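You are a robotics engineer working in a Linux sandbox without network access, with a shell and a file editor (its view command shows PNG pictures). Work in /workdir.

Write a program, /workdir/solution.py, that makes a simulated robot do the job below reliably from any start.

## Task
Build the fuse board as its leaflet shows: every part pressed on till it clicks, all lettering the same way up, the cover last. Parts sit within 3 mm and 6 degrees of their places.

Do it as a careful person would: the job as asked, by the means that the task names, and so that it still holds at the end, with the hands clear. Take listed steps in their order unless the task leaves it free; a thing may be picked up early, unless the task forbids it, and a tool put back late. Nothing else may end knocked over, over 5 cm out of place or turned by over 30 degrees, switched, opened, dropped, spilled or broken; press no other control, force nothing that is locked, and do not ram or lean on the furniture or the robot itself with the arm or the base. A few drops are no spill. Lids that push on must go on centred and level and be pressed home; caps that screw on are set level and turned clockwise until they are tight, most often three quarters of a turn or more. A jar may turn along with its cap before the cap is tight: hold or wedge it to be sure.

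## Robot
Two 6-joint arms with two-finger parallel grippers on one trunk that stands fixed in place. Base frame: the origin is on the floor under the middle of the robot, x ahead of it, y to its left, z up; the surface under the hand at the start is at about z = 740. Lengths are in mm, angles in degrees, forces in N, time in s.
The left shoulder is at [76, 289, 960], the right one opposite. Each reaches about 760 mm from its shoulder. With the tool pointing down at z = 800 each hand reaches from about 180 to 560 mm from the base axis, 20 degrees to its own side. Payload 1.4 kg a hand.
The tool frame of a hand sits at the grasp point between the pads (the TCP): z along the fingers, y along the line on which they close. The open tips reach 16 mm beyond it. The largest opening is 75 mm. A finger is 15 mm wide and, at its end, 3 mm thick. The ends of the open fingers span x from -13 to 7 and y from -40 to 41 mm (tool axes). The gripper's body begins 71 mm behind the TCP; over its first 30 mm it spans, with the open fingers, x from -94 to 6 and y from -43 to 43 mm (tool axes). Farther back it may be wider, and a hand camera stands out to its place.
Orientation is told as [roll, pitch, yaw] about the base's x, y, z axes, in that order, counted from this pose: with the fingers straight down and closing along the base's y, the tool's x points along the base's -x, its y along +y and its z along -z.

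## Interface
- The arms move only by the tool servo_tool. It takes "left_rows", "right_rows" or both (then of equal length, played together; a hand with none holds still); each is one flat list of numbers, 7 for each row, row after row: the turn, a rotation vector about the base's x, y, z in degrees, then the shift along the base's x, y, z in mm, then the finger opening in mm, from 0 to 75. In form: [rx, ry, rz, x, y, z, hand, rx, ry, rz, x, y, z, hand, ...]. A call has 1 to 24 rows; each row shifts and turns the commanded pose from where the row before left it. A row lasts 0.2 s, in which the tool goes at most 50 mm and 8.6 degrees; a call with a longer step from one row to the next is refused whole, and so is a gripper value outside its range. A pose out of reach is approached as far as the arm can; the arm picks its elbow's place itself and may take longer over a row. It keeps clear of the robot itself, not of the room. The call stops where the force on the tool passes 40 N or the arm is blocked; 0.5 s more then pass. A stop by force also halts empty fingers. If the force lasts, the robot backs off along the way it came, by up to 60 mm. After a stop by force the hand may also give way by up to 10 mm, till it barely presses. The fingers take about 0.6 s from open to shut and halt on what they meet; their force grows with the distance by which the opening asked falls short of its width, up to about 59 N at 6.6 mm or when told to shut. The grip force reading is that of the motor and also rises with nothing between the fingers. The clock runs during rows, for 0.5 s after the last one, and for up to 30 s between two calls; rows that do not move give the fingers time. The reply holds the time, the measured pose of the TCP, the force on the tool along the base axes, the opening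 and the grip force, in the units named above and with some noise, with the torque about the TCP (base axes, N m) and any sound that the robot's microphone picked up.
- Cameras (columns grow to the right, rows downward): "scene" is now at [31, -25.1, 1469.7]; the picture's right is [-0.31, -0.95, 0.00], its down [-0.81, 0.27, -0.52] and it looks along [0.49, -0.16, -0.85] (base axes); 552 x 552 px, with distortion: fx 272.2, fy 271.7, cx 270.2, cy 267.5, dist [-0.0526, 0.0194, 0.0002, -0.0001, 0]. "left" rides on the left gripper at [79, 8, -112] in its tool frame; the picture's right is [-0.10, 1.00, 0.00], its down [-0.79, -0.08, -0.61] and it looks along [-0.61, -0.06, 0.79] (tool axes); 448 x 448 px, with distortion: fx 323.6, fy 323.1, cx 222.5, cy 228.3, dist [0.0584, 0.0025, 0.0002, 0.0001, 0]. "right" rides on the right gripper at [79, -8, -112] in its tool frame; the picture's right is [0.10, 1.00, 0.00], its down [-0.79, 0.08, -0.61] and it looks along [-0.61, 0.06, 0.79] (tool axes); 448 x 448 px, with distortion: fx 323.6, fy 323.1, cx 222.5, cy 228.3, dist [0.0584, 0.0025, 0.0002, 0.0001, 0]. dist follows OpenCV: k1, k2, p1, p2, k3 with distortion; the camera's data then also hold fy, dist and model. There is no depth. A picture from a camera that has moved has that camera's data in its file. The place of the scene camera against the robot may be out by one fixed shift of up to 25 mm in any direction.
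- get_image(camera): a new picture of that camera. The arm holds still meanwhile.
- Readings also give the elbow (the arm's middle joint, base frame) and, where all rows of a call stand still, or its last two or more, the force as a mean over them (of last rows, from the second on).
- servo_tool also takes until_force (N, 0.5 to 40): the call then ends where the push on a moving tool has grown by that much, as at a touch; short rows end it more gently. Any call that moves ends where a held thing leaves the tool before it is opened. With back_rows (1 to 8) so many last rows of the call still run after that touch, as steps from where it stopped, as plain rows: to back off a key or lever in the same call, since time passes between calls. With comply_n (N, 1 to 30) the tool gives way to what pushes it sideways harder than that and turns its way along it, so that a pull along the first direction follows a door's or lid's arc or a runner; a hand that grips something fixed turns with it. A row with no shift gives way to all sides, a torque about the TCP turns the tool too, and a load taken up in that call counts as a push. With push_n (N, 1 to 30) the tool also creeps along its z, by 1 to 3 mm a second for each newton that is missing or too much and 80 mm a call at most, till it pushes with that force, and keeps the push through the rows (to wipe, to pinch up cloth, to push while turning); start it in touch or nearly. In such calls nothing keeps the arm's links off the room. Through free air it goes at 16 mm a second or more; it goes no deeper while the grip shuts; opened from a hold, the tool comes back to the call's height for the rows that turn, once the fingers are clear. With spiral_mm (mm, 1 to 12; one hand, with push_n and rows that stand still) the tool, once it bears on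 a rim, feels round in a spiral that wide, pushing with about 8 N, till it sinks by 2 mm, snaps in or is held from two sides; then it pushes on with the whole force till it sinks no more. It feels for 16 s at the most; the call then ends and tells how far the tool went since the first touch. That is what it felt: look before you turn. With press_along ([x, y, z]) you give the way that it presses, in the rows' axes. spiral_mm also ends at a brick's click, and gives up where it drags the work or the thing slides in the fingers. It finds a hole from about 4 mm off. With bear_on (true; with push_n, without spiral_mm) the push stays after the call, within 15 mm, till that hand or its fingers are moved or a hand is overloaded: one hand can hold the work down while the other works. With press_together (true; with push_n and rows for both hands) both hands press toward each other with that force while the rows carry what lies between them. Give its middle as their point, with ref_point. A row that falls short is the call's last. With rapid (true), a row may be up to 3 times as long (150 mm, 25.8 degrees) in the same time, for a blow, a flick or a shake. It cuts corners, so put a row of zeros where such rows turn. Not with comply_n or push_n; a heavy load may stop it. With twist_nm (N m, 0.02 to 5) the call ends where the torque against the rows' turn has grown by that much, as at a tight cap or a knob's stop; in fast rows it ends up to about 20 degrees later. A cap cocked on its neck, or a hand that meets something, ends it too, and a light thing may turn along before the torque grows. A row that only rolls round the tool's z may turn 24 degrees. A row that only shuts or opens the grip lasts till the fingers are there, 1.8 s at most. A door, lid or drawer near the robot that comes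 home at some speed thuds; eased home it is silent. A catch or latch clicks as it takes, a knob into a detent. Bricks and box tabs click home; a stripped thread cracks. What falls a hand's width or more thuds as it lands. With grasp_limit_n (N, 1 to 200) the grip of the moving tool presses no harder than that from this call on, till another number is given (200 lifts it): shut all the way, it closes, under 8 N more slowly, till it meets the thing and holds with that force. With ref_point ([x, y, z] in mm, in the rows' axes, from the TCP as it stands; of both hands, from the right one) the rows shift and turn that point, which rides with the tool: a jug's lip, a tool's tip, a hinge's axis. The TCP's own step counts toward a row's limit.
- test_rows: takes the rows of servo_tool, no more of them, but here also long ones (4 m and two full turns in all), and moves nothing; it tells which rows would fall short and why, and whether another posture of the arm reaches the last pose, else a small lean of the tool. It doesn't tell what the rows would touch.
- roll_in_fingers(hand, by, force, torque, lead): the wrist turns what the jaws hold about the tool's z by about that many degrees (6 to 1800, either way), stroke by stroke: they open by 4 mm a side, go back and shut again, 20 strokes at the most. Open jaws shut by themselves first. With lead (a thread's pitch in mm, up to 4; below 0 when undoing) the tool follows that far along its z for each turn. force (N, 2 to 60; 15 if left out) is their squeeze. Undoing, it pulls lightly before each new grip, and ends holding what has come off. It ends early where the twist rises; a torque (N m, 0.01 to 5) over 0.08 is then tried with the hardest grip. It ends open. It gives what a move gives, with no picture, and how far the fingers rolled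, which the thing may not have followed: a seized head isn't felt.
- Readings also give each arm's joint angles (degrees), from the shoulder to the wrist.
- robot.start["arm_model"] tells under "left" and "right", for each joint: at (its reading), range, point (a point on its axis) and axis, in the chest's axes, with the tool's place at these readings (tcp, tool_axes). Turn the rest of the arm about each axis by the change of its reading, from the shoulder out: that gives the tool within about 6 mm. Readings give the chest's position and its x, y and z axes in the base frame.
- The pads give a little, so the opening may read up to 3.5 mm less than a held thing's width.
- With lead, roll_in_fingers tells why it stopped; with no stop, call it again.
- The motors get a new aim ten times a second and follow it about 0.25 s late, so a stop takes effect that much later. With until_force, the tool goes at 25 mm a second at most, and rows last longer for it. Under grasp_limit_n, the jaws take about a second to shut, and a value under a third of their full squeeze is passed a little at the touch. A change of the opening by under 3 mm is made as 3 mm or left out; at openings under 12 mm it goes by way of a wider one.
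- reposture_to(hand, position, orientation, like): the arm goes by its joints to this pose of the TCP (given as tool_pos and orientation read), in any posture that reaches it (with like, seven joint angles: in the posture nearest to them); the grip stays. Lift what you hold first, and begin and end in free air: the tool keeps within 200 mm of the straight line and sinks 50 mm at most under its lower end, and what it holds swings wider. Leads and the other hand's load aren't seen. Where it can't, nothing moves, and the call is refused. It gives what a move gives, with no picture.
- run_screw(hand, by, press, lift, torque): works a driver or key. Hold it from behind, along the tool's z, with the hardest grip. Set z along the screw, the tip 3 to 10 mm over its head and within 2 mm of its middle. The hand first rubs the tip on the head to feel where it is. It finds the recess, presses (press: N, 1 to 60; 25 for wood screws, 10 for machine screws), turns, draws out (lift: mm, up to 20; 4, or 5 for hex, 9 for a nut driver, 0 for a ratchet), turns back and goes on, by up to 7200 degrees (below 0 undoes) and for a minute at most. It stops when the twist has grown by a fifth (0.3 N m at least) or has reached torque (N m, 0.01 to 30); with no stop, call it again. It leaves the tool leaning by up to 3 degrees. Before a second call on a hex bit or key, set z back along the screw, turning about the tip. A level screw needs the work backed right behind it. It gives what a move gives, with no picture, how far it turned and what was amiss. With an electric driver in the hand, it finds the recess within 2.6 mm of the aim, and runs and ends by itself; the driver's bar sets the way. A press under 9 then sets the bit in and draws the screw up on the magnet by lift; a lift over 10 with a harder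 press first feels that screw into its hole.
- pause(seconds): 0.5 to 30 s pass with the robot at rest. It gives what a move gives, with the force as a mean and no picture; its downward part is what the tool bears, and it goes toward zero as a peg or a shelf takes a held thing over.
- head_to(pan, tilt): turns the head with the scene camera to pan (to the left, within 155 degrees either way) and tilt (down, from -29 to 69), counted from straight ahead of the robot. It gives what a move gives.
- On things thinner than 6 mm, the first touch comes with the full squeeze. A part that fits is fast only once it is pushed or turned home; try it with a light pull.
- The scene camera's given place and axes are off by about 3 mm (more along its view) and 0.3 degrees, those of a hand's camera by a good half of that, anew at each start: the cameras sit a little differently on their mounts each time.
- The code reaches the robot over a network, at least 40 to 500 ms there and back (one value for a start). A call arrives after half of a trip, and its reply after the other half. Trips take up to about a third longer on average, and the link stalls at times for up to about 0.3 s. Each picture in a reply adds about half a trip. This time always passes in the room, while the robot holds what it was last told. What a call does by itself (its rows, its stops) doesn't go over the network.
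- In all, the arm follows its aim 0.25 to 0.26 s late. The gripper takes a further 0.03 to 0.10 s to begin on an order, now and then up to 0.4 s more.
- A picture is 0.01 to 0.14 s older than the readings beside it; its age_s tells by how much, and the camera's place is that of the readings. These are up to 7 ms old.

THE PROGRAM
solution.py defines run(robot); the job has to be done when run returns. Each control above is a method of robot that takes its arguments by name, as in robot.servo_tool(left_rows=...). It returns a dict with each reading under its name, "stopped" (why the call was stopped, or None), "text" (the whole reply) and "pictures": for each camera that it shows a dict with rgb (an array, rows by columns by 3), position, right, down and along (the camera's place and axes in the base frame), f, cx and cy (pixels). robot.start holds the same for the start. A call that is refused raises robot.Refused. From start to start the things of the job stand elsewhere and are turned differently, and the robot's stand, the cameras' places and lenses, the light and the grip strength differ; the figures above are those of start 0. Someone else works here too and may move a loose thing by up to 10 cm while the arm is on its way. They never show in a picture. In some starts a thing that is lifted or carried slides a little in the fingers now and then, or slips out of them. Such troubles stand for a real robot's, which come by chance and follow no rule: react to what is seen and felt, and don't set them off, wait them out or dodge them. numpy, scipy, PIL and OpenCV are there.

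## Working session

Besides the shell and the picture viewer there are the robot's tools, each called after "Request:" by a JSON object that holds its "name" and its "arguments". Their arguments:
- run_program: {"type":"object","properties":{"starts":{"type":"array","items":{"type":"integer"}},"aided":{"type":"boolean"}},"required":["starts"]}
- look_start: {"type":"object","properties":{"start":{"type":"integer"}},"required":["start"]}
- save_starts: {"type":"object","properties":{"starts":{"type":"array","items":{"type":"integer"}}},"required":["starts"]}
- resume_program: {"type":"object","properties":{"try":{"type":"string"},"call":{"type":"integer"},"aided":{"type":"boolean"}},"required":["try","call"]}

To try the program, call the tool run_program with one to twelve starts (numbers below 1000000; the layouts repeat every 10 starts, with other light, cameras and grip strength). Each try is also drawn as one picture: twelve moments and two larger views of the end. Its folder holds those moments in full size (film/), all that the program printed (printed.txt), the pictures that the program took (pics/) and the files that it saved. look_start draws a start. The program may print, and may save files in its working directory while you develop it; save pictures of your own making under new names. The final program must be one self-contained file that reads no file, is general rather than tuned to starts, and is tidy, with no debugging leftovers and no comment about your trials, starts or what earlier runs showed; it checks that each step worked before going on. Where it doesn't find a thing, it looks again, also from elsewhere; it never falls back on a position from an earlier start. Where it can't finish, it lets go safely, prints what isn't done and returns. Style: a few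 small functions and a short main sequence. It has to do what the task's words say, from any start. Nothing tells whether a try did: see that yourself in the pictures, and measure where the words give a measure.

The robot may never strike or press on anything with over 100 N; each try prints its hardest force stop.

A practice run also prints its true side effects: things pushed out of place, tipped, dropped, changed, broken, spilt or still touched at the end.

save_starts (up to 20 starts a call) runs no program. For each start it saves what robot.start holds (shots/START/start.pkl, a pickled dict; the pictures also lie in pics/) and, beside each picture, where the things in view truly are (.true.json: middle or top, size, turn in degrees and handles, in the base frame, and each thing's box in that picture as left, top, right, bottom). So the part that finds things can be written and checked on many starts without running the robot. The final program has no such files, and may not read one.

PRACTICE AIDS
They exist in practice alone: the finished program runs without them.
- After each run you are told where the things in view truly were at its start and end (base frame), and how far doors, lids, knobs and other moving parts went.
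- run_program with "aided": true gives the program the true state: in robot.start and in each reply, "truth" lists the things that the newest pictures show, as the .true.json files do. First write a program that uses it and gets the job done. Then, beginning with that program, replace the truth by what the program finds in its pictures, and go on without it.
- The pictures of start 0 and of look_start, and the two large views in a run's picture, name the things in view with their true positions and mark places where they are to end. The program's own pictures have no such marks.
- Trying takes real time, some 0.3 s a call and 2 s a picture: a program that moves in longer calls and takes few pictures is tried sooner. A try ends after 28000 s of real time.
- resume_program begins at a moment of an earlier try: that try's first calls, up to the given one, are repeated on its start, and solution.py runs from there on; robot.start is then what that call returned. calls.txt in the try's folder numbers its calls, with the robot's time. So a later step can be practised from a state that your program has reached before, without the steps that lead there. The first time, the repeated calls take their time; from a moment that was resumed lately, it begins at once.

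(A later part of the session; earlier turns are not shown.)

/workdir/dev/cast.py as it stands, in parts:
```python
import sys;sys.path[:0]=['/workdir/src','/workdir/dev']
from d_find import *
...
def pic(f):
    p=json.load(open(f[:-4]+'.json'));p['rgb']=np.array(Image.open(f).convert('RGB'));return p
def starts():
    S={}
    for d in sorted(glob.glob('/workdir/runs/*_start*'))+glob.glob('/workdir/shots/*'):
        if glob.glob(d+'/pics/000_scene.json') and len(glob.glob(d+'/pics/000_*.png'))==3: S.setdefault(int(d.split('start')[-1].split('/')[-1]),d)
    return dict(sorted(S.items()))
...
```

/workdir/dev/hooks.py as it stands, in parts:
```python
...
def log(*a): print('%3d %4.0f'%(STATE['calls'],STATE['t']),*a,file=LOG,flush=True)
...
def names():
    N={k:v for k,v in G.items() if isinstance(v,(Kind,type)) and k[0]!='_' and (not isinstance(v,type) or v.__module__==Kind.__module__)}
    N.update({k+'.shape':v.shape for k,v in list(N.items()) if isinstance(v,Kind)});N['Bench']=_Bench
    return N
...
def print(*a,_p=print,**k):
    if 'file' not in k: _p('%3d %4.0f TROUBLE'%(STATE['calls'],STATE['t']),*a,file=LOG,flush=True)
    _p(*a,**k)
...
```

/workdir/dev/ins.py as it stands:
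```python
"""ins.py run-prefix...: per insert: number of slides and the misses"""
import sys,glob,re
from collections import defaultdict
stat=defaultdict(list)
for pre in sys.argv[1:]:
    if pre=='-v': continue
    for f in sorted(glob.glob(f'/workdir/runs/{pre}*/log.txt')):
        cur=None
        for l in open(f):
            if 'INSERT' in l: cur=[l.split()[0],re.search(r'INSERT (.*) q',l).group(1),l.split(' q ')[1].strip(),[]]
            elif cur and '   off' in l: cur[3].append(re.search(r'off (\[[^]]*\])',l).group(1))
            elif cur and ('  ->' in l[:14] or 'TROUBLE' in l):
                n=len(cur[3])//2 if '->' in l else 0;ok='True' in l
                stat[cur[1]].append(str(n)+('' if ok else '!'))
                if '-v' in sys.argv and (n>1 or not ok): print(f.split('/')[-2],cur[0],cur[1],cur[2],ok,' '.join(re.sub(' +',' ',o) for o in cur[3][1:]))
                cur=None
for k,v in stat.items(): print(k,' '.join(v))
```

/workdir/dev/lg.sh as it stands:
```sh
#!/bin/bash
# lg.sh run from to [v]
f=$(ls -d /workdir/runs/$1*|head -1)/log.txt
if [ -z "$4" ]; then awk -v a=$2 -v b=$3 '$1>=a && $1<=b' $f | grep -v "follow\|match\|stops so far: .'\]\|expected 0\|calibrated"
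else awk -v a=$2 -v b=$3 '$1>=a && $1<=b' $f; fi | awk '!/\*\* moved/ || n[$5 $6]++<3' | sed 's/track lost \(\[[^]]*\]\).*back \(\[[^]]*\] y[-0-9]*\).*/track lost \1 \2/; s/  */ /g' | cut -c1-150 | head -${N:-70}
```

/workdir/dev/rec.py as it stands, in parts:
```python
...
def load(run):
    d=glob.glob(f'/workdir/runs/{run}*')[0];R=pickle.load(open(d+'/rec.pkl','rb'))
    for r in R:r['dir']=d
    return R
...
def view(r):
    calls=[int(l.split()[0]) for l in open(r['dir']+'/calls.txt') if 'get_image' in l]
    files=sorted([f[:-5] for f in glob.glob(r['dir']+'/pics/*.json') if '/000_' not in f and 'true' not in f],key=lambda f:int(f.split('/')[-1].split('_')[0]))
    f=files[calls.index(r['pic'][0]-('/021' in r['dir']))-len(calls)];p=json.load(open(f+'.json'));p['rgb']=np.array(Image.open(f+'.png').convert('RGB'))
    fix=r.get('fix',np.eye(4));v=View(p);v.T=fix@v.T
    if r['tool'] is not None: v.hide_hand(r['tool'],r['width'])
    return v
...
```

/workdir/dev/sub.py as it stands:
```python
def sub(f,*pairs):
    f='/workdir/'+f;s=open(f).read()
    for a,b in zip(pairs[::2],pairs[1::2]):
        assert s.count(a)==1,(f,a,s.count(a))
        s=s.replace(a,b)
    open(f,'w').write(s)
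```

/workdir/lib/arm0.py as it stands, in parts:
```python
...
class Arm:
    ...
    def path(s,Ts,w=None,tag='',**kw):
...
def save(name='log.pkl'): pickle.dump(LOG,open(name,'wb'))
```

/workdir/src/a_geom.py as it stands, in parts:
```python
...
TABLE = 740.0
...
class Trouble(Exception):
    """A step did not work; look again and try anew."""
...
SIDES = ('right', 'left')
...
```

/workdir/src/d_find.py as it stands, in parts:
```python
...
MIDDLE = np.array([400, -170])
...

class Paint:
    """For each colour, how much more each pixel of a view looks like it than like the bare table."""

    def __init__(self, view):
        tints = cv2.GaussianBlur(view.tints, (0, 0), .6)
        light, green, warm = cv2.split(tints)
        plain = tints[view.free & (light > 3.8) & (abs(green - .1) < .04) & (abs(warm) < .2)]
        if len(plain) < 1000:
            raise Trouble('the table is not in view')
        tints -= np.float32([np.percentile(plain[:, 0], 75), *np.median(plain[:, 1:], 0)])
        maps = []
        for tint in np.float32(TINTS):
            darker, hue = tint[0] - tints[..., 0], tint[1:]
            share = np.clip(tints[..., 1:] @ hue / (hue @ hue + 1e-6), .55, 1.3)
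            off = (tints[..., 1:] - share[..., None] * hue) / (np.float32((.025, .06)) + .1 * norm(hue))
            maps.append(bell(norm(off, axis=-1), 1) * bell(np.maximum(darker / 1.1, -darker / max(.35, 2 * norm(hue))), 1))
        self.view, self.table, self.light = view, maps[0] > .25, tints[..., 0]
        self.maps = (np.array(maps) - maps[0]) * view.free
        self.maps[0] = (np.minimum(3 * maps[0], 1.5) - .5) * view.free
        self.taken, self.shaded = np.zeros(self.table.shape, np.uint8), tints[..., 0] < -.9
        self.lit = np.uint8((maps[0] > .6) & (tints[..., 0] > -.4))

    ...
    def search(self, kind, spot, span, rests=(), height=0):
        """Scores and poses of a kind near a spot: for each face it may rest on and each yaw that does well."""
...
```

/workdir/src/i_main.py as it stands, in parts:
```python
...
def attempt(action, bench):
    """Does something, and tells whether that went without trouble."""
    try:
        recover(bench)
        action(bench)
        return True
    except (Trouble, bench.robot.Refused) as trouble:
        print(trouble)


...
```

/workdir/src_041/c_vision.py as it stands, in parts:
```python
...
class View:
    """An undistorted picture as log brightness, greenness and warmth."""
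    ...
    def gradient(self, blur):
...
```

```bash
cd /workdir; cat > t2.py <<'E'
import sys;sys.path[:0]=['/workdir/dev']
from sub import sub
sub('src/d_find.py','''class Paint:
''','''def table_tint(view, tints):
    """The table's tint in a view. Whatever the camera's cast, the table is the greenest of the wide pale areas."""
    plain, spots = tints[::2, ::2], view.spots(np.moveaxis(np.indices(view.size), 0, -1)[::2, ::2].swapaxes(0, 1), TABLE)
    light, green, warm = plain.transpose(2, 0, 1)
    plain = plain[view.free[::2, ::2] & (norm(spots - MIDDLE, axis=-1) < 700) & (light > 3.8) & (abs(green - .1) < .1)
                  & (abs(warm - .05) < .2)]
    if len(plain) < 1000:
        raise Trouble('the table is not in view')
    green = np.sort(plain[:, 1])[-400]
    for _ in range(5):
        alike = plain[abs(plain[:, 1] - green) < .035]
        green = np.median(alike[:, 1])
    return np.float32([np.percentile(alike[:, 0], 75), green, np.median(alike[:, 2])])


class Paint:
''','''        light, green, warm = cv2.split(tints)
        plain = tints[view.free & (light > 3.8) & (abs(green - .1) < .04) & (abs(warm) < .2)]
        if len(plain) < 1000:
            raise Trouble('the table is not in view')
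        tints -= np.float32([np.percentile(plain[:, 0], 75), *np.median(plain[:, 1:], 0)])
''','''        tints -= table_tint(view, tints)
''')
E
python3 t2.py; cat > t.py <<'E'
import sys;sys.path[:0]=['/workdir/src','/workdir/dev']
from cast import *
np.set_printoptions(precision=3,suppress=True,linewidth=150)
def old(v,tints):
    light, green, warm = cv2.split(tints)
    plain = tints[v.free & (light > 3.8) & (abs(green - .1) < .04) & (abs(warm) < .2)]
    return np.float32([np.percentile(plain[:, 0], 75), *np.median(plain[:, 1:], 0)])
def job(a):
    s,d=a;out=''
    for c in ('scene','left','right'):
        fs=sorted(glob.glob(d+f'/pics/*_{c}.json'));fs=[f for f in fs if 'true' not in f];fs=fs[::max(1,len(fs)//12)];N=[];O=[]
        for f in fs:
            v=View(pic(f[:-5]+'.png'))
            if c!='scene': v.free[325:]=0
            t=cv2.GaussianBlur(v.tints,(0,0),.6)
            try: N.append(table_tint(v,t))
            except Trouble: N.append([0,0,0])
            O.append(old(v,t))
        N=np.array(N);O=np.array(O);m=np.median(N,0);bad=abs(N-m)[:,1]>.012;dif=abs(N-O)[:,1]>.006
        if bad.any() or dif.any(): out+='%d %s med %s n %d bad %s dif %d max %.3f\n'%(s,c,m,len(fs),[(fs[k].split('/')[-1][:3],'%.3f'%N[k,1]) for k in np.flatnonzero(bad)][:3],dif.sum(),abs(N-O)[:,1].max())
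    return out
from multiprocessing import Pool
print(''.join(Pool(2).map(job,[a for a in starts().items() if a[0]>=20])))
E
time python3 t.py | head -70
```

```text
32 right med [4.983 0.141 0.097] n 13 bad [] dif 12 max 0.071
37 left med [4.777 0.063 0.087] n 12 bad [] dif 1 max 0.008
38 right med [5.154 0.089 0.061] n 12 bad [('178', '0.104')] dif 0 max 0.001
57 left med [4.897 0.104 0.106] n 17 bad [] dif 1 max 0.016
58 right med [4.863 0.103 0.137] n 12 bad [('350', '0.084')] dif 1 max 0.008
62 left med [4.997 0.101 0.075] n 14 bad [('645', '0.089')] dif 0 max 0.001
67 right med [4.551 0.118 0.047] n 13 bad [] dif 4 max 0.020
71 right med [4.829 0.1   0.076] n 13 bad [('389', '0.021')] dif 1 max 0.067
78 right med [5.026 0.084 0.034] n 13 bad [('388', '0.096')] dif 0 max 0.001
84 right med [4.797 0.07  0.025] n 13 bad [] dif 1 max 0.010
85 scene med [4.844 0.125 0.004] n 16 bad [] dif 16 max 0.012
86 left med [4.983 0.076 0.044] n 13 bad [] dif 1 max 0.008
87 left med [5.031 0.085 0.043] n 16 bad [('630', '0.069'), ('637', '0.148')] dif 1 max 0.070
88 right med [4.965 0.127 0.069] n 14 bad [] dif 3 max 0.013
89 scene med [4.928 0.139 0.063] n 2 bad [] dif 2 max 0.048
90 left med [5.041 0.117 0.005] n 15 bad [] dif 1 max 0.008
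91 left med [4.855 0.1   0.058] n 14 bad [('176', '0.113')] dif 0 max 0.002
116 left med [4.868 0.144 0.097] n 1 bad [] dif 1 max 0.013
119 scene med [ 4.951  0.056 -0.009] n 1 bad [] dif 1 max 0.007

real	1m13.991s
user	1m21.729s
sys	0m6.819s
```

```bash
cd /workdir; cat > t.py <<'E'
import sys;sys.path[:0]=['/workdir/src','/workdir/dev']
import rec
from rec import *
import glob
np.set_printoptions(precision=3,suppress=True,linewidth=150)
def job(d):
    run=d.split('/')[-1];R=[r for r in rec.load(run) if 'guess' not in r];out=''
    for c in SIDES:
        Q=[r for r in R if r['pic'][1]==c];N=[]
        for r in Q:
            v=rec.view(r);t=cv2.GaussianBlur(v.tints,(0,0),.6)
            try: n=table_tint(v,t);N.append(np.r_[n,(v.free&(abs(t[...,1]-n[1])<.03)&(t[...,0]>3.8)).sum()])
            except Trouble: N.append([0,0,0,0])
        if not N: continue
        N=np.array(N);m=np.median(N,0);k=N[:,3].argmin()
        bad=abs(N-m)[:,1]>.012
        out+='%s %s n%d least %d %s; bad %s\n'%(run,c[0],len(Q),N[k,3],Q[k]['shape'][:8],[(Q[k]['pic'][0],Q[k]['shape'][:8],'%.3f'%(N[k,1]-m[1])) for k in np.flatnonzero(bad)][:3])
    return out
from multiprocessing import Pool
print(''.join(Pool(2).map(job,sorted(glob.glob('/workdir/runs/04[45]*')))))
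E
time python3 t.py | head -70
```

```text
044_start70 r n29 least 29026 board95; bad []
044_start70 l n14 least 61692 black br; bad []
044_start71 r n33 least 12437 board60; bad []
044_start71 l n10 least 61733 green br; bad []
044_start73 r n37 least 35887 back; bad []
044_start73 l n8 least 58982 green ea; bad []
044_start74 r n27 least 32016 back; bad []
044_start74 l n12 least 63022 blue bre; bad []
044_start77 r n28 least 21567 board67; bad []
044_start77 l n17 least 49039 green br; bad []
044_start78 r n27 least 30436 green ea; bad []
044_start78 l n12 least 23551 blue neu; bad []
045_start80 r n27 least 21407 cover; bad [(671, 'green br', '0.013')]
045_start80 l n11 least 50133 black br; bad []
045_start81 r n28 least 38611 main iso; bad []
045_start81 l n8 least 64826 green br; bad []
045_start82 r n26 least 32495 fault cu; bad []
045_start82 l n14 least 50683 blue bre; bad []
045_start83 r n27 least 39973 back; bad []
045_start83 l n7 least 63025 green ea; bad []
045_start84 r n28 least 32555 blue neu; bad []
045_start84 l n12 least 65078 blue bre; bad []
045_start85 r n28 least 29328 fault cu; bad []
045_start85 l n13 least 46587 black br; bad []
045_start86 r n22 least 35648 fault cu; bad []
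045_start86 l n13 least 54478 blue neu; bad []
045_start87 r n27 least 35388 back; bad []
045_start87 l n10 least 48210 green br; bad [(577, 'green br', '-0.014')]
045_start88 r n25 least 35539 blue neu; bad []
045_start88 l n11 least 62205 yellow b; bad []
045_start90 r n32 least 24813 cover; bad []
045_start90 l n11 least 49510 black br; bad []
045_start91 r n31 least 39946 cover; bad []
045_start91 l n12 least 62595 black br; bad []

real	0m23.896s
user	0m21.481s
sys	0m2.691s
```

Request:
{"name": "save_starts", "arguments": {"starts": [120,121,122,123,124,125,126,127,128,129,130,131,132,133,134,135,136,137,138,139]}}

```text
shots/120: start.pkl, pics/000_scene.true.json, pics/000_right.true.json, pics/000_left.true.json
shots/121: start.pkl, pics/000_scene.true.json, pics/000_right.true.json, pics/000_left.true.json
shots/122: start.pkl, pics/000_scene.true.json, pics/000_right.true.json, pics/000_left.true.json
shots/123: start.pkl, pics/000_scene.true.json, pics/000_right.true.json, pics/000_left.true.json
shots/124: start.pkl, pics/000_scene.true.json, pics/000_right.true.json, pics/000_left.true.json
shots/125: start.pkl, pics/000_scene.true.json, pics/000_right.true.json, pics/000_left.true.json
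shots/126: start.pkl, pics/000_scene.true.json, pics/000_right.true.json, pics/000_left.true.json
shots/127: start.pkl, pics/000_scene.true.json, pics/000_right.true.json, pics/000_left.true.json
shots/128: start.pkl, pics/000_scene.true.json, pics/000_right.true.json, pics/000_left.true.json
shots/129: start.pkl, pics/000_scene.true.json, pics/000_right.true.json, pics/000_left.true.json
shots/130: start.pkl, pics/000_scene.true.json, pics/000_right.true.json, pics/000_left.true.json
shots/131: start.pkl, pics/000_scene.true.json, pics/000_right.true.json, pics/000_left.true.json
shots/132: start.pkl, pics/000_scene.true.json, pics/000_right.true.json, pics/000_left.true.json
shots/133: start.pkl, pics/000_scene.true.json, pics/000_right.true.json, pics/000_left.true.json
shots/134: start.pkl, pics/000_scene.true.json, pics/000_right.true.json, pics/000_left.true.json
shots/135: start.pkl, pics/000_scene.true.json, pics/000_right.true.json, pics/000_left.true.json
shots/136: start.pkl, pics/000_scene.true.json, pics/000_right.true.json, pics/000_left.true.json
shots/137: start.pkl, pics/000_scene.true.json, pics/000_right.true.json, pics/000_left.true.json
shots/138: start.pkl, pics/000_scene.true.json, pics/000_right.true.json, pics/000_left.true.json
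shots/139: start.pkl, pics/000_scene.true.json, pics/000_right.true.json, pics/000_left.true.json
```

Request:
{"name": "save_starts", "arguments": {"starts": [140,141,142,143,144,145,146,147,148,149,150,151,152,153,154,155,156,157,158,159]}}

```text
shots/140: start.pkl, pics/000_scene.true.json, pics/000_right.true.json, pics/000_left.true.json
shots/141: start.pkl, pics/000_scene.true.json, pics/000_right.true.json, pics/000_left.true.json
shots/142: start.pkl, pics/000_scene.true.json, pics/000_right.true.json, pics/000_left.true.json
shots/143: start.pkl, pics/000_scene.true.json, pics/000_right.true.json, pics/000_left.true.json
shots/144: start.pkl, pics/000_scene.true.json, pics/000_right.true.json, pics/000_left.true.json
shots/145: start.pkl, pics/000_scene.true.json, pics/000_right.true.json, pics/000_left.true.json
shots/146: start.pkl, pics/000_scene.true.json, pics/000_right.true.json, pics/000_left.true.json
shots/147: start.pkl, pics/000_scene.true.json, pics/000_right.true.json, pics/000_left.true.json
shots/148: start.pkl, pics/000_scene.true.json, pics/000_right.true.json, pics/000_left.true.json
shots/149: start.pkl, pics/000_scene.true.json, pics/000_right.true.json, pics/000_left.true.json
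shots/150: start.pkl, pics/000_scene.true.json, pics/000_right.true.json, pics/000_left.true.json
shots/151: start.pkl, pics/000_scene.true.json, pics/000_right.true.json, pics/000_left.true.json
shots/152: start.pkl, pics/000_scene.true.json, pics/000_right.true.json, pics/000_left.true.json
shots/153: start.pkl, pics/000_scene.true.json, pics/000_right.true.json, pics/000_left.true.json
shots/154: start.pkl, pics/000_scene.true.json, pics/000_right.true.json, pics/000_left.true.json
shots/155: start.pkl, pics/000_scene.true.json, pics/000_right.true.json, pics/000_left.true.json
shots/156: start.pkl, pics/000_scene.true.json, pics/000_right.true.json, pics/000_left.true.json
shots/157: start.pkl, pics/000_scene.true.json, pics/000_right.true.json, pics/000_left.true.json
shots/158: start.pkl, pics/000_scene.true.json, pics/000_right.true.json, pics/000_left.true.json
shots/159: start.pkl, pics/000_scene.true.json, pics/000_right.true.json, pics/000_left.true.json
```

Request:
{"name": "save_starts", "arguments": {"starts": [160,161,162,163,164,165,166,167,168,169,170,171,172,173,174,175,176,177,178,179]}}

```text
shots/160: start.pkl, pics/000_scene.true.json, pics/000_right.true.json, pics/000_left.true.json
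shots/161: start.pkl, pics/000_scene.true.json, pics/000_right.true.json, pics/000_left.true.json
shots/162: start.pkl, pics/000_scene.true.json, pics/000_right.true.json, pics/000_left.true.json
shots/163: start.pkl, pics/000_scene.true.json, pics/000_right.true.json, pics/000_left.true.json
shots/164: start.pkl, pics/000_scene.true.json, pics/000_right.true.json, pics/000_left.true.json
shots/165: start.pkl, pics/000_scene.true.json, pics/000_right.true.json, pics/000_left.true.json
shots/166: start.pkl, pics/000_scene.true.json, pics/000_right.true.json, pics/000_left.true.json
shots/167: start.pkl, pics/000_scene.true.json, pics/000_right.true.json, pics/000_left.true.json
shots/168: start.pkl, pics/000_scene.true.json, pics/000_right.true.json, pics/000_left.true.json
shots/169: start.pkl, pics/000_scene.true.json, pics/000_right.true.json, pics/000_left.true.json
shots/170: start.pkl, pics/000_scene.true.json, pics/000_right.true.json, pics/000_left.true.json
shots/171: start.pkl, pics/000_scene.true.json, pics/000_right.true.json, pics/000_left.true.json
shots/172: start.pkl, pics/000_scene.true.json, pics/000_right.true.json, pics/000_left.true.json
shots/173: start.pkl, pics/000_scene.true.json, pics/000_right.true.json, pics/000_left.true.json
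shots/174: start.pkl, pics/000_scene.true.json, pics/000_right.true.json, pics/000_left.true.json
shots/175: start.pkl, pics/000_scene.true.json, pics/000_right.true.json, pics/000_left.true.json
shots/176: start.pkl, pics/000_scene.true.json, pics/000_right.true.json, pics/000_left.true.json
shots/177: start.pkl, pics/000_scene.true.json, pics/000_right.true.json, pics/000_left.true.json
shots/178: start.pkl, pics/000_scene.true.json, pics/000_right.true.json, pics/000_left.true.json
shots/179: start.pkl, pics/000_scene.true.json, pics/000_right.true.json, pics/000_left.true.json
```

Request:
{"name": "save_starts", "arguments": {"starts": [180,181,182,183,184,185,186,187,188,189,190,191,192,193,194,195,196,197,198,199]}}

```text
shots/180: start.pkl, pics/000_scene.true.json, pics/000_right.true.json, pics/000_left.true.json
shots/181: start.pkl, pics/000_scene.true.json, pics/000_right.true.json, pics/000_left.true.json
shots/182: start.pkl, pics/000_scene.true.json, pics/000_right.true.json, pics/000_left.true.json
shots/183: start.pkl, pics/000_scene.true.json, pics/000_right.true.json, pics/000_left.true.json
shots/184: start.pkl, pics/000_scene.true.json, pics/000_right.true.json, pics/000_left.true.json
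shots/185: start.pkl, pics/000_scene.true.json, pics/000_right.true.json, pics/000_left.true.json
shots/186: start.pkl, pics/000_scene.true.json, pics/000_right.true.json, pics/000_left.true.json
shots/187: start.pkl, pics/000_scene.true.json, pics/000_right.true.json, pics/000_left.true.json
shots/188: start.pkl, pics/000_scene.true.json, pics/000_right.true.json, pics/000_left.true.json
shots/189: start.pkl, pics/000_scene.true.json, pics/000_right.true.json, pics/000_left.true.json
shots/190: start.pkl, pics/000_scene.true.json, pics/000_right.true.json, pics/000_left.true.json
shots/191: start.pkl, pics/000_scene.true.json, pics/000_right.true.json, pics/000_left.true.json
shots/192: start.pkl, pics/000_scene.true.json, pics/000_right.true.json, pics/000_left.true.json
shots/193: start.pkl, pics/000_scene.true.json, pics/000_right.true.json, pics/000_left.true.json
shots/194: start.pkl, pics/000_scene.true.json, pics/000_right.true.json, pics/000_left.true.json
shots/195: start.pkl, pics/000_scene.true.json, pics/000_right.true.json, pics/000_left.true.json
shots/196: start.pkl, pics/000_scene.true.json, pics/000_right.true.json, pics/000_left.true.json
shots/197: start.pkl, pics/000_scene.true.json, pics/000_right.true.json, pics/000_left.true.json
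shots/198: start.pkl, pics/000_scene.true.json, pics/000_right.true.json, pics/000_left.true.json
shots/199: start.pkl, pics/000_scene.true.json, pics/000_right.true.json, pics/000_left.true.json
```

Request:
{"name": "save_starts", "arguments": {"starts": [200,201,202,203,204,205,206,207,208,209,210,211,212,213,214,215,216,217,218,219]}}

```text
shots/200: start.pkl, pics/000_scene.true.json, pics/000_right.true.json, pics/000_left.true.json
shots/201: start.pkl, pics/000_scene.true.json, pics/000_right.true.json, pics/000_left.true.json
shots/202: start.pkl, pics/000_scene.true.json, pics/000_right.true.json, pics/000_left.true.json
shots/203: start.pkl, pics/000_scene.true.json, pics/000_right.true.json, pics/000_left.true.json
shots/204: start.pkl, pics/000_scene.true.json, pics/000_right.true.json, pics/000_left.true.json
shots/205: start.pkl, pics/000_scene.true.json, pics/000_right.true.json, pics/000_left.true.json
shots/206: start.pkl, pics/000_scene.true.json, pics/000_right.true.json, pics/000_left.true.json
shots/207: start.pkl, pics/000_scene.true.json, pics/000_right.true.json, pics/000_left.true.json
shots/208: start.pkl, pics/000_scene.true.json, pics/000_right.true.json, pics/000_left.true.json
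shots/209: start.pkl, pics/000_scene.true.json, pics/000_right.true.json, pics/000_left.true.json
shots/210: start.pkl, pics/000_scene.true.json, pics/000_right.true.json, pics/000_left.true.json
shots/211: start.pkl, pics/000_scene.true.json, pics/000_right.true.json, pics/000_left.true.json
shots/212: start.pkl, pics/000_scene.true.json, pics/000_right.true.json, pics/000_left.true.json
shots/213: start.pkl, pics/000_scene.true.json, pics/000_right.true.json, pics/000_left.true.json
shots/214: start.pkl, pics/000_scene.true.json, pics/000_right.true.json, pics/000_left.true.json
shots/215: start.pkl, pics/000_scene.true.json, pics/000_right.true.json, pics/000_left.true.json
shots/216: start.pkl, pics/000_scene.true.json, pics/000_right.true.json, pics/000_left.true.json
shots/217: start.pkl, pics/000_scene.true.json, pics/000_right.true.json, pics/000_left.true.json
shots/218: start.pkl, pics/000_scene.true.json, pics/000_right.true.json, pics/000_left.true.json
shots/219: start.pkl, pics/000_scene.true.json, pics/000_right.true.json, pics/000_left.true.json
```

```bash
cd /workdir; cat > t.py <<'E'
import sys;sys.path[:0]=['/workdir/src','/workdir/dev']
from cast import *
import pickle
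np.set_printoptions(precision=3,suppress=True,linewidth=170)
S=starts();rows=[];names=[]
for s,d in S.items():
    row=[s];names=['s']
    for c in ('scene','left','right'):
        p=pic(d+f'/pics/000_{c}.png');v=View(p);t=cv2.GaussianBlur(v.tints,(0,0),.6);n=table_tint(v,t)
        m=cv2.erode(np.uint8(v.free&(abs(t[...,1]-n[1])<.035)&(abs(t[...,0]-n[0])<.3)),np.ones((5,5)))>0
        L=np.log(np.float32(p['rgb'])+10);hp=v.tints-cv2.GaussianBlur(v.tints,(0,0),1.5);noise=np.median(abs(hp[m]),0)
        g=[norm(np.stack(np.gradient(cv2.GaussianBlur(v.tints[...,0],(0,0),b))),axis=0) for b in (.3,2)];top=g[1]>np.percentile(g[1],97)
        sharp=np.mean(g[0][top]**2)/np.mean(g[1][top]**2)
        sat=(p['rgb'].max(-1)>=254).mean()
        row+=[*n,noise[0],noise[1],sharp,sat];names+=[c[0]+'_'+k for k in ('light','green','warm','noise','cnoise','sharp','sat')]
        if c=='scene': row+=[p['f'],*p['position']];names+=['f','hx','hy','hz']
    rows.append(row)
A=np.array(rows);np.save('dev/cams.npy',A)
for k,n in enumerate(names[1:],1):
    o=np.argsort(A[:,k]);print('%9s'%n,np.percentile(A[:,k],(0,5,50,95,100)),A[o[:3],0].astype(int),A[o[-3:],0].astype(int))
E
python3 t.py
```

```text
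  s_light [4.64  4.759 4.913 5.053 5.121] [ 15 204 195] [ 33 150  51]
  s_green [0.056 0.081 0.104 0.125 0.139] [119  82 219] [128 121  89]
   s_warm [-0.025  0.007  0.064  0.106  0.143] [ 90 146  27] [ 82 102 189]
  s_noise [0.004 0.004 0.006 0.01  0.014] [ 12 167  18] [195 204 137]
 s_cnoise [0.002 0.002 0.003 0.006 0.007] [ 78 200 186] [175 137 204]
  s_sharp [3.693 3.853 4.69  6.162 6.412] [ 90  21 103] [135  77 138]
    s_sat [0.    0.    0.001 0.016 0.033] [ 7 11 21] [194 150 200]
        f [220.9  223.88 261.6  302.72 308.3 ] [110 195 169] [ 18 152  13]
       hx [14.4 18.9 29.2 39.5 43.7] [101 153  38] [ 69  36 159]
       hy [-45.8  -36.82 -27.9  -22.86 -17.2 ] [ 81  21 131] [189  10 170]
       hz [1457.7  1460.78 1469.   1481.44 1485.  ] [ 38 153 142] [199 161  69]
  l_light [4.561 4.755 4.898 5.069 5.232] [ 15  71 188] [ 65  78 105]
  l_green [0.066 0.082 0.104 0.124 0.144] [ 37 214  83] [147 142 116]
   l_warm [-0.026  0.011  0.061  0.107  0.149] [151 165 129] [ 89 148 189]
  l_noise [0.003 0.003 0.006 0.01  0.013] [199 126 163] [  1  52 218]
 l_cnoise [0.002 0.002 0.004 0.006 0.008] [126 163  90] [ 85   1 218]
  l_sharp [2.603 2.833 3.759 5.132 5.693] [151  29 117] [185  67 210]
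    l_sat [0.    0.    0.    0.    0.033] [0 1 3] [ 78 148 105]
  r_light [4.6   4.773 4.919 5.065 5.212] [ 59  67 114] [191  90  38]
  r_green [0.067 0.079 0.102 0.121 0.142] [ 84 126 194] [116   7  32]
   r_warm [-0.048 -0.001  0.052  0.106  0.142] [  5 134 165] [ 70  58 148]
  r_noise [0.003 0.003 0.006 0.01  0.014] [100 161  53] [ 10 197  67]
 r_cnoise [0.002 0.002 0.004 0.006 0.008] [161  53  38] [ 10 197  67]
  r_sharp [2.713 2.951 3.802 5.333 5.829] [ 30 150  50] [134 180  90]
    r_sat [0.    0.    0.    0.02  0.091] [0 1 2] [ 62  38 161]
```

```bash
cd /workdir; python3 - <<'E'
import sys;sys.path[:0]=['/workdir/dev']
from sub import sub
sub('src/i_main.py',"    except (Trouble, bench.robot.Refused) as trouble:","    except (Trouble, bench.robot.Refused, IndexError, ValueError) as trouble:")
sub('dev/hooks.py',"    if 'file' not in k: _p('%3d","    if 'file' not in k and a and isinstance(a[0],(IndexError,ValueError)): log(traceback.format_exc());_p('BUG')\n    if 'file' not in k: _p('%3d")
E
python3 dev/ins.py 045 | head -40; grep -h TROUBLE runs/045_start{80,84,87,91}/log.txt | cut -c1-100
```

```text
blue neutral bar 1 1 1 1 1 1 1 1 1 1 1
green earth bar 1 1 1 1 0! 1 1 1 1 1 1 1
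main isolator 1 1 1 1 1 1 1 1 1 1 1
fault current breaker 1 1 1 1 1 1 1 1 1 1 1
yellow breaker 1 1 1 1 1 1 1 1 1 1 1
blue breaker 1 1 1 1 1 1 1 1 1 1 1
black breaker 1 1 1 1 1 1 1 1 1 1 1 1 1 1 1 1 1 1 1 1 0! 1 1
green breaker 1 0! 1 1 1 1 1 1 1 1 1 1 1 1 1 1 2 1 1 1 1 1 1
cover 1 1 1 1 1 1 1 1 1 1 1
655 1341 TROUBLE the green breaker does not click
737 1493 TROUBLE The fuse board is built.
737 1493 TROUBLE calls 737 t 1492.7 cpu 161
246  514 TROUBLE the green earth bar is held too low
725 1380 TROUBLE The fuse board is built.
725 1380 TROUBLE calls 725 t 1380.0 cpu 159
153  325 TROUBLE the green earth bar is not where it should be
672 1296 TROUBLE The fuse board is built.
672 1296 TROUBLE calls 672 t 1295.5 cpu 133
231  510 TROUBLE the right arm stopped in row 6 (right hand): the held thing left the tool; the comm
444  927 TROUBLE the right arm stopped in row 1 (right hand): the held thing left the tool; the comm
514 1083 TROUBLE the grip on the black breaker failed
601 1260 TROUBLE the left arm stopped in row 5 (left hand): the held thing left the tool; the comman
755 1562 TROUBLE The fuse board is built.
755 1562 TROUBLE calls 755 t 1561.5 cpu 175
```

```bash
cd /workdir; N=45 dev/lg.sh 045_start80 605 690; echo; N=25 dev/lg.sh 045_start87 143 165 v; echo; N=30 dev/lg.sh 045_start91 500 530
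```

```text
607 1253 let_go [337.2 22.6 806.3] [1.7, -1.1, 5.2]
614 1266 track lost [] [440.0, -120.0] y111
614 1266 PICK green breaker [337. 28.5] right y 0.0 lean 0 cost 1
618 1276 identify green breaker 0.78 [339.8 30.9 778.4] off [0. 0.] yaw 100 up 1.00 ['green lever [338.0, 29.0] y101 t0 z740.0'] pic 618
624 1286 held w 44.5 [ 1.7 0.1 0.5 -0.3 0.6 0.1]
624 1286 INSERT green breaker q [ 40.7 48.2 75.2 58.1 88.6 -71.1]
626 1289 off [ 0.6 -0.1 88.1] [440.0, -120.0] y111 t t1) green(63.0,-0.6,5 y-1 t0)
629 1293 off [ 2.5 -2.7 25.9] [440.0, -120.0] y111 t t1) green(63.0,-0.6,5 y-1 t0)
632 1300 off [-0.8 13.6 5.7] [441.0, -120.0] y111 t 0 t2) green(63.3,0.3,5 y-1 t0)
636 1306 off [ 2.5 -0.8 23.6] [441.0, -120.0] y111 t 1 t0) green(63.3,0.3,5 y-1 t0)
639 1313 off [-0.9 11.8 6. ] [441.0, -120.0] y111 t 1 t2) green(63.3,0.3,5 y-1 t0)
643 1318 off [ 2.7 -1. 23.1] [441.0, -120.0] y111 t 1 t1) green(63.3,0.3,5 y-1 t0)
646 1325 off [-0.7 7.2 5.6] [440.0, -120.0] y111 t 0 t1) green(63.0,-0.6,5 y0 t0)
650 1330 off [ 2.9 0.1 22.7] [440.0, -120.0] y111 t 1 t0) green(63.0,-0.6,5 y0 t0)
653 1337 off [ 0.1 -1.9 18.8] [440.0, -120.0] y111 t 1 t2) green(63.0,-0.6,5 y0 t0)
655 1341 TROUBLE the green breaker does not click
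655 1341 PUT [337. 28.5 740. ] yaw 100
660 1350 let_go [335.9 31.7 809. ] [-0.2, 1.9, 7.5]
667 1362 track lost [] [440.0, -120.0] y111
667 1362 PICK green breaker [333.7 25.3] right y -22.5 lean 23 cost 6
671 1372 identify green breaker 0.73 [334.8 30.8 778.5] off [ 0. -0.] yaw 100 up 1.00 ['green lever [334.0, 28.0] y101 t0 z740.0'] pic 671
677 1381 held w 44.5 [-1. -0.1 0.3 -0.1 -0.1 -0.1]
677 1381 INSERT green breaker q [ 32.2 42.1 84.8 50. 67.1 -78.6]
679 1385 off [ 3.3 2.1 89.5] [440.0, -120.0] y111 t 0 t3) green(63.0,-0.6,5 y0 t0)
682 1389 off [ 5.2 -0.6 23. ] [440.0, -120.0] y111 t 0 t3) green(63.0,-0.6,5 y0 t0)
685 1396 off [ 1.1 -0.1 0.7] [440.0, -120.0] y111 t 0 t2) green(62.0,-0.2,5 y0 t0)

144 304 follow 4 0 r - err [4.5 2.3 4.2] [ 0.05 -0.09 -0.83 -0.21 -0.05 -0.1 ] F [7.7, 2.6, -2.7]
144 304 -> True
145 309 follow 20 1 r - err [ 1.3 -0.1 0.2] [ 0.1 0.25 -0.3 0.05 -0.06 0.24] F [6.0, -2.1, 3.1]
147 310 track lost [] [478.0, -168.0] y-78
147 310 PICK green earth bar [322.2 -4.3] left x 90.0 lean 0 cost 19
150 321 follow 29 1 l - err [-0.9 -2.1 -0.2] [-0.02 -0.24 0.32 -0.58 -0.77 -0.19] F [-4.7, 5.4, 0.6]
151 321 match green earth bar 0.56 [ 3.4 -9. -0.9 3.9 1.5 2.3] pic 151
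151 321 expected 0.50
151 321 identify green earth bar 0.50 [323.1 -7.4 745.2] off [ 0. -0.1] yaw -167 up 0.07 ['green earth [321.0, -3.0] y-167 t90 z740.0'] pic 151
151 321 calibrated l [-0. 0.1 0.1 5.9 -0.5 0.2 24.9 1.6 -3.9] [322.9 -8.3 745.2] tilt 4.0
152 325 follow 5 1 l - err [1.9 1.4 0.6] [-0.37 -0.22 0.22 -0.16 -0.11 -0.26] F [-4.8, 8.9, 0.7]
153 325 match green earth bar 0.01 [-2.2 -2.4 1.4 -0.2 0.1 -0.1] pic 153
153 325 match green earth bar 0.23 [ 17.3 -32.7 0.1 0.8 -0.7 -0.6] pic 153
153 325 TROUBLE the green earth bar is not where it should be
155 333 follow 30 1 l - err [ 0.3 -0.2 -0.2] [-0.06 0.19 -0.1 0.09 -0.18 0.13] F [5.6, 3.4, 2.3]
157 334 track lost ['green earth bar'] [478.0, -168.0] y-78
159 340 follow 21 1 r - err [-0.9 1.5 0.2] [ 0.28 0.14 -0.26 0.23 0.01 -0.13] F [-7.1, -2.7, 1.1]
160 340 identify green earth bar 0.59 [368.3 -25.4 748.4] off [10.8 9.9] yaw -168 up -0.04 ['green earth [366.0, -32.0] y-168 t90 z740.0'] pic 160
160 340 calibrated r [ 0. -0.1 0.1 2.6 1.3 -2.6 11.1 5.7 -1.2] [368.3 -25.4 748.4] tilt 2.2
161 347 follow 21 1 r - err [ 0.4 -0.4 1.5] [-0.14 0.07 -0.43 0.28 -0.2 -0.12] F [5.4, -3.0, 2.5]
163 348 track lost [] [478.0, -168.0] y-78
163 348 PICK green earth bar [366.3 -31.4] left z 7.5 lean 8 cost 22

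501 1054 !! servo_tool ['heard: snap'] None
501 1054 let_go [ 470.1 -220.5 814.2] [4.4, -1.1, 18.2]
504 1059 -> True
507 1065 track lost [] [474.0, -192.0] y-95
507 1065 PICK black breaker [484.9 -49.7] left y -120.0 lean 30 cost 25
510 1076 identify black breaker 0.35 [479.1 -30.9 775.2] off [-0.8 22. ] yaw -97 up 1.00 ['black lever [481.0, -49.0] y-95 t78 z740.0'] pic 510
514 1083 TROUBLE the grip on the black breaker failed
514 1083 let_go [488.3 -60.7 784. ] [-10.7, 7.7, 3.8]
521 1095 track lost [] [474.0, -193.0] y-95
521 1095 PICK black breaker [502. -56.6] left z -112.5 lean 22 cost 27
525 1107 identify black breaker 0.49 [497.4 -60.6 757.7] off [ 0. -0.] yaw -95 up 0.21 ['black lever [497.0, -58.0] y-95 t77 z740.0'] pic 525
```

```bash
cd /workdir; cat > dev/miss.py <<'E'
import glob,re,sys
for pat in sys.argv[1:]:
  for f in sorted(glob.glob(f'/workdir/runs/{pat}*/log.txt')):
    cur=None;blocks=[]
    for l in open(f):
        if ' INSERT ' in l: cur=dict(name=l.split('INSERT ')[1].split(' q')[0],call=l.split()[0],offs=[],end='');blocks.append(cur)
        elif cur is not None:
            m=re.search(r' off \[([^\]]*)\]',l)
            if m and 'identify' not in l and 'rummage' not in l: cur['offs'].append([round(float(a),1) for a in m.group(1).split()])
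            if '-> True' in l or 'TROUBLE' in l: cur['end']='ok' if '-> True' in l else l.split('TROUBLE')[1].strip()[-22:];cur=None
    for b in blocks:
        if len(b['offs'])>3: print(f.split('/')[-2],b['call'],b['name'][:9],b['end'],' '.join(str(tuple(o)).replace(' ','') for o in b['offs'][1:7]))
E
python3 dev/miss.py 038 039 040 041 044 045 | cut -c1-190
```

```text
038_start30 112 blue neut ral bar does not click (0.2,1.6,12.7) (0.5,2.6,6.3) (-0.2,1.5,12.8) (0.2,3.9,5.6) (-4.6,1.7,13.2) (-1.7,1.6,7.7)
038_start30 251 green ear ok (-0.4,-0.7,11.8) (3.7,-0.2,4.9) (-5.4,1.8,10.8) (0.2,1.8,5.8) (-5.1,1.7,11.5) (0.3,1.7,5.6)
038_start30 417 fault cur breaker does not click (6.2,1.2,25.5) (1.5,-0.9,5.6) (2.6,-3.5,20.9) (1.5,-0.8,5.6) (3.6,-1.9,22.0) (1.5,-1.0,5.7)
038_start31 185 green ear ok (-1.9,1.8,14.9) (3.8,-3.8,6.3) (0.2,1.1,7.5) (-0.2,-0.7,0.8)
038_start31 309 fault cur ok (6.3,2.3,24.5) (0.5,5.7,5.0) (6.5,-3.5,22.8) (0.7,-0.3,0.8)
038_start33 571 green bre ok (5.8,-2.3,26.4) (-0.7,6.7,5.2) (4.2,-0.1,22.7) (0.5,-0.5,0.5)
038_start34 232 green ear rth bar does not click (-4.1,0.9,13.8) (1.6,-6.4,5.9) (-5.3,1.1,10.5) (3.0,-0.3,5.2) (-2.8,0.4,10.6) (0.4,4.8,5.8)
038_start34 281 green ear rth bar does not click (-3.9,1.6,13.2) (1.0,-5.3,5.9) (-5.2,-0.1,9.3) (0.4,5.1,5.5) (-4.1,1.0,9.9) (0.2,1.2,5.5)
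038_start34 330 green ear rth bar does not click (-2.5,2.3,14.1) (0.2,2.0,5.8) (-5.9,0.3,9.8) (2.9,1.1,6.1) (-1.6,1.4,11.5) (0.3,1.3,6.0)
038_start35 214 green ear rth bar does not click (0.8,5.9,14.4) (0.3,-0.6,3.4) (-5.2,-1.3,14.5) (-1.3,-0.4,4.4) (-1.6,-1.8,14.6) (0.3,-0.1,3.2)
038_start35 307 green ear rth bar does not click (-1.6,-1.5,13.0) (0.8,-0.1,1.9) (-3.9,-1.2,12.6) (0.6,-0.2,1.8) (-3.9,-0.8,14.1) (-2.9,-0.1,4.9)
038_start35 510 fault cur breaker does not click (7.0,-2.1,26.9) (3.2,0.2,1.2) (-0.7,5.9,6.6) (1.0,5.4,5.7) (-0.5,13.1,6.3) (-0.6,3.4,5.6)
038_start37 554 green bre ok (6.1,1.9,26.3) (2.8,13.3,5.9) (3.0,-0.9,23.2) (0.3,0.6,0.2)
038_start37 692 green bre ok (6.2,1.4,27.1) (-0.3,10.1,4.5) (1.8,-1.0,24.1) (-0.1,-0.2,0.8)
038_start38 748 green bre breaker does not click (4.2,0.0,23.6) (-0.6,8.9,4.7) (3.4,-0.8,22.6) (0.5,-1.5,17.1) (5.2,-1.3,21.9) (-0.3,-1.6,17.1)
038_start39 124 blue neut ok (-1.9,5.5,11.9) (5.4,-1.9,5.2) (-5.9,2.7,14.6) (5.0,-0.7,5.9) (-5.9,0.3,13.3) (0.4,1.5,1.0)
039_start30 125 blue neut ok (-3.9,-1.0,13.2) (-0.1,-1.1,1.2) (-6.2,-0.0,14.3) (0.3,-0.9,1.3) (-5.2,-0.4,11.5) (0.0,-0.5,1.3)
039_start30 262 green ear m does not reach there (-3.8,2.6,15.0) (0.3,-0.3,0.8) (-0.9,0.3,12.5) (0.4,-0.2,1.3) (-1.0,3.1,11.9) (0.4,-0.4,1.3)
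039_start30 313 green ear rth bar does not click (-3.2,1.3,15.4) (-0.4,0.6,4.9) (-0.7,2.7,12.0) (-0.4,2.0,5.3) (0.2,1.2,12.2) (0.2,0.3,5.5)
039_start30 360 green ear rth bar does not click (-3.7,2.5,12.1) (0.3,-1.0,4.4) (-1.2,3.6,14.0) (-0.1,0.0,3.8) (-1.0,2.8,14.1) (0.0,-0.6,5.0)
039_start30 440 green ear ok (-2.9,3.2,12.9) (-1.8,1.3,6.1) (0.1,-0.9,12.5) (0.2,-0.1,0.4)
039_start31 146 blue neut not where it should be (-1.8,1.8,13.4) (0.0,-0.5,1.8) (0.4,3.6,14.5) (-0.2,0.2,1.4) (-0.4,3.8,16.0) (-0.1,0.2,1.4)
039_start34 148 blue neut not where it should be (-2.8,2.6,13.2) (-0.2,-2.6,6.0) (-2.0,2.8,13.7) (-0.4,1.0,2.1) (-1.3,2.9,13.4) (-0.3,1.0,2.2)
039_start34 332 green ear not where it should be (-3.3,2.8,15.1) (-0.0,-0.1,2.4) (-6.0,2.2,12.9) (0.2,0.5,1.3) (-5.0,4.0,13.3) (0.2,0.3,2.2)
039_start34 498 main isol not where it should be (2.1,-3.1,24.6) (-0.2,0.3,1.2) (3.8,-6.2,23.2) (-0.2,0.2,1.6) (5.1,-5.5,23.1) (-0.4,0.0,1.0)
039_start35 120 blue neut ok (-1.2,2.8,15.4) (0.3,-0.4,1.1) (-4.8,-0.3,12.4) (-0.3,-0.9,1.4) (-5.1,-0.2,12.7) (-0.3,-1.0,0.6)
039_start35 257 green ear ok (-2.2,5.3,15.5) (0.5,-0.3,1.5) (-3.0,0.9,12.4) (0.2,-0.6,1.1) (-4.2,-0.7,13.0) (0.3,-1.1,1.4)
039_start35 398 main isol not where it should be (3.8,-4.2,26.8) (-0.8,-0.1,0.5) (-0.6,-1.3,24.1) (-0.8,-0.2,0.3) (-0.1,-3.7,24.8) (-1.0,-0.2,0.9)
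039_start35 587 fault cur ok (8.2,-1.7,26.8) (-0.8,0.4,1.2) (0.1,-3.3,25.8) (-0.5,-0.1,1.4) (2.3,-2.2,24.0) (-0.7,0.4,1.2)
039_start35 666 yellow br ok (7.1,0.2,26.5) (-0.4,0.5,1.3) (4.0,-3.7,19.4) (-0.5,0.5,1.3) (2.8,-0.6,20.8) (-0.5,0.5,1.3)
039_start35 989 green bre ok (3.7,-2.9,24.6) (-0.1,0.6,0.8) (3.5,-1.4,23.3) (-0.2,0.5,1.0) (3.7,-1.4,24.2) (-0.7,0.4,1.2)
039_start35 1065 green bre ok (3.8,-1.3,22.7) (0.0,0.5,0.7) (4.3,-1.7,23.7) (-0.3,0.3,0.9) (6.6,-2.1,23.5) (0.2,0.2,0.8)
039_start37 121 blue neut not where it should be (-2.7,3.7,15.0) (-0.1,1.2,2.2) (-2.1,1.0,13.8) (-0.1,1.2,2.2) (-3.7,2.9,13.9) (-0.4,0.8,2.6)
039_start37 412 main isol not where it should be (7.3,-0.1,25.5) (-0.8,-0.2,2.5) (1.8,-6.0,22.6) (-1.1,-0.3,1.6) (3.0,-3.5,23.8) (-1.1,-0.3,2.0)
039_start37 528 fault cur not where it should be (5.4,0.1,27.5) (-1.2,0.1,2.1) (4.3,-2.1,18.4) (-0.7,-0.3,1.2) (1.8,-1.4,26.6) (-1.2,-0.1,1.4)
039_start37 665 yellow br ok (6.4,0.6,23.1) (0.4,0.4,1.3) (2.0,-5.0,22.5) (-0.7,0.2,0.7) (3.8,-5.5,19.4) (0.3,0.7,0.7)
039_start38 161 blue neut ok (-3.2,2.3,14.2) (-0.1,0.6,2.1) (-3.1,2.5,14.0) (-0.3,0.4,2.4) (-1.6,1.7,13.2) (-0.4,0.3,2.7)
039_start38 297 green ear not where it should be (-2.4,3.6,14.3) (-0.1,0.1,1.9) (-5.8,1.2,14.2) (-0.0,0.1,0.8) (-5.3,1.7,13.4) (-0.1,0.2,2.1)
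039_start38 511 main isol not where it should be (0.2,-3.2,25.2) (-0.7,-0.3,3.0) (3.6,-4.3,24.0) (-1.1,-0.0,2.3) (3.5,-5.2,23.5) (-1.2,-0.2,1.5)
039_start43 160 blue neut ok (-5.0,1.3,13.2) (-0.0,0.4,1.8) (-6.4,0.3,13.4) (0.0,0.0,2.0) (-5.6,1.7,14.6) (0.1,0.9,2.0)
039_start43 277 green ear not where it should be (-3.3,3.7,11.7) (0.2,0.1,0.8) (0.4,0.2,13.3) (0.3,0.7,1.1) (-0.6,2.6,12.1) (0.1,-0.2,0.4)
039_start43 368 green ear rth bar does not click (-0.3,11.9,18.7) (3.1,-3.8,5.5) (-0.9,4.2,9.2) (-0.9,-3.8,5.3) (-0.7,3.1,13.2) (3.3,-16.8,-0.8)
039_start43 464 green ear ok (-0.8,14.1,15.2) (6.4,-10.2,6.5) (-0.8,4.2,14.8) (0.2,0.0,0.6)
039_start46 145 blue neut not where it should be (-3.4,-0.3,13.7) (-0.3,-0.8,2.3) (-0.4,3.1,12.0) (-0.6,0.0,2.1) (0.6,4.1,13.0) (-0.3,-0.4,2.3)
039_start46 237 blue neut ok (-0.9,-4.4,7.7) (-0.8,1.5,5.6) (-0.3,1.5,9.1) (-1.1,1.8,6.1) (-0.7,2.4,9.8) (-0.7,-1.8,6.5)
039_start46 302 green ear not where it should be (-1.5,2.6,13.4) (-0.1,0.1,3.4) (-1.2,2.6,12.2) (0.1,0.6,2.9) (-2.1,3.0,13.7) (2.3,-0.6,4.7)
039_start46 416 green ear ok (-2.4,1.9,14.2) (2.4,-1.0,5.1) (1.1,1.9,10.8) (-0.2,-0.5,2.7)
039_start46 493 main isol ok (1.9,-1.4,24.5) (-1.0,0.1,0.9) (1.2,-4.5,24.3) (-1.1,0.1,1.1) (2.1,-5.3,23.6) (-8.8,-0.3,1.9)
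039_start46 621 fault cur breaker does not click (4.8,0.9,25.8) (1.5,-0.9,5.3) (2.0,-2.6,17.6) (1.4,-0.8,5.4) (2.5,-4.2,15.2) (1.2,-0.9,5.0)
039_start46 674 fault cur breaker does not click (4.1,0.1,25.6) (1.8,-1.0,5.4) (1.2,-3.7,16.1) (1.5,-1.0,5.3) (1.2,-4.3,13.6) (-0.3,5.7,6.2)
039_start46 1248 green bre breaker does not click (6.4,-0.7,24.7) (1.4,-0.7,0.1) (2.7,-3.9,23.6) (1.5,-0.6,-0.1) (0.8,-0.2,23.2) (0.8,8.5,5.0)
039_start46 1349 green bre breaker does not click (4.5,1.4,24.6) (5.2,1.3,-1.2) (0.6,-2.4,23.5) (0.5,9.3,4.1) (4.0,-2.1,22.1) (0.2,8.1,3.8)
039_start46 1448 green bre breaker does not click (3.2,0.5,23.6) (1.9,10.9,2.9) (-1.3,-5.2,23.1) (3.3,9.1,3.5) (2.1,-3.9,22.7) (4.7,9.0,5.8)
039_start46 1660 green bre ok (3.7,0.6,25.1) (-0.5,0.5,1.7) (6.5,-2.7,25.4) (-0.4,0.2,1.9) (4.3,-1.5,23.7) (-0.3,0.3,1.9)
040_start52 349 main isol m does not reach there (2.2,-3.4,24.6) (-8.7,0.0,1.4) (17.9,-16.0,9.9)
040_start56 212 green ear ok (1.7,-0.1,11.3) (-0.0,0.2,1.4) (-2.2,2.9,13.4) (0.1,0.6,1.9) (-0.2,2.6,11.8) (0.2,0.4,1.7)
041_start60 251 green ear rth bar does not click (-1.2,1.7,10.0) (3.6,-8.8,5.5) (-4.4,10.2,7.8) (4.6,-8.1,5.2) (-3.7,8.3,9.1) (4.9,-9.2,4.9)
041_start62 194 green ear ok (0.1,-0.9,10.8) (0.5,-2.3,5.1) (-5.3,1.9,10.5) (-0.3,0.2,1.3)
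041_start63 265 main isol ok (0.7,-4.0,23.4) (-0.1,6.6,5.5) (-1.5,-4.2,23.2) (-0.8,0.1,0.5)
041_start67 136 blue neut ral bar does not click (-0.5,1.6,14.4) (-0.2,1.3,2.6) (-5.1,-0.9,10.1) (4.4,-7.9,7.7) (-0.9,1.3,8.7) (-0.2,0.1,2.3)
041_start67 765 cover e cover does not click (-0.5,0.1,31.2) (0.1,2.7,2.3) (-2.2,-1.6,24.2) (-2.3,5.4,14.3) (-0.2,-1.4,27.3) (-1.8,7.1,14.9)
041_start69 401 blue brea ok (4.6,1.1,22.9) (5.0,1.1,0.0) (2.7,-2.9,19.2) (0.2,0.5,0.4)
041_start69 563 green bre breaker does not click (3.8,0.3,25.5) (0.2,14.0,4.6) (1.3,-1.1,23.3) (-0.7,14.7,5.0) (3.4,-0.3,24.0) (4.6,0.1,-1.0)
041_start69 677 green bre ok (7.4,0.1,22.0) (-0.1,-0.5,17.6) (4.2,-0.4,21.5) (0.1,-0.1,15.8) (5.7,-1.0,20.0) (-0.2,1.0,-1.1)
044_start70 616 green bre not where it should be (15.5,4.6,18.3) (0.0,0.1,1.7) (5.5,4.4,18.6) (3.7,0.8,-0.1)
044_start71 720 cover e cover does not click (-2.4,1.6,28.9) (-1.1,5.7,14.8) (-2.2,-0.7,23.9) (-4.0,6.2,14.9) (-1.3,-1.2,25.8) (-1.5,5.5,14.5)
045_start80 624 green bre breaker does not click (2.5,-2.7,25.9) (-0.8,13.6,5.7) (2.5,-0.8,23.6) (-0.9,11.8,6.0) (2.7,-1.0,23.1) (-0.7,7.2,5.6)
045_start87 608 green bre ok (5.8,-0.7,23.3) (-0.1,10.9,5.0) (1.3,-1.5,22.6) (-0.8,0.1,0.5)
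```

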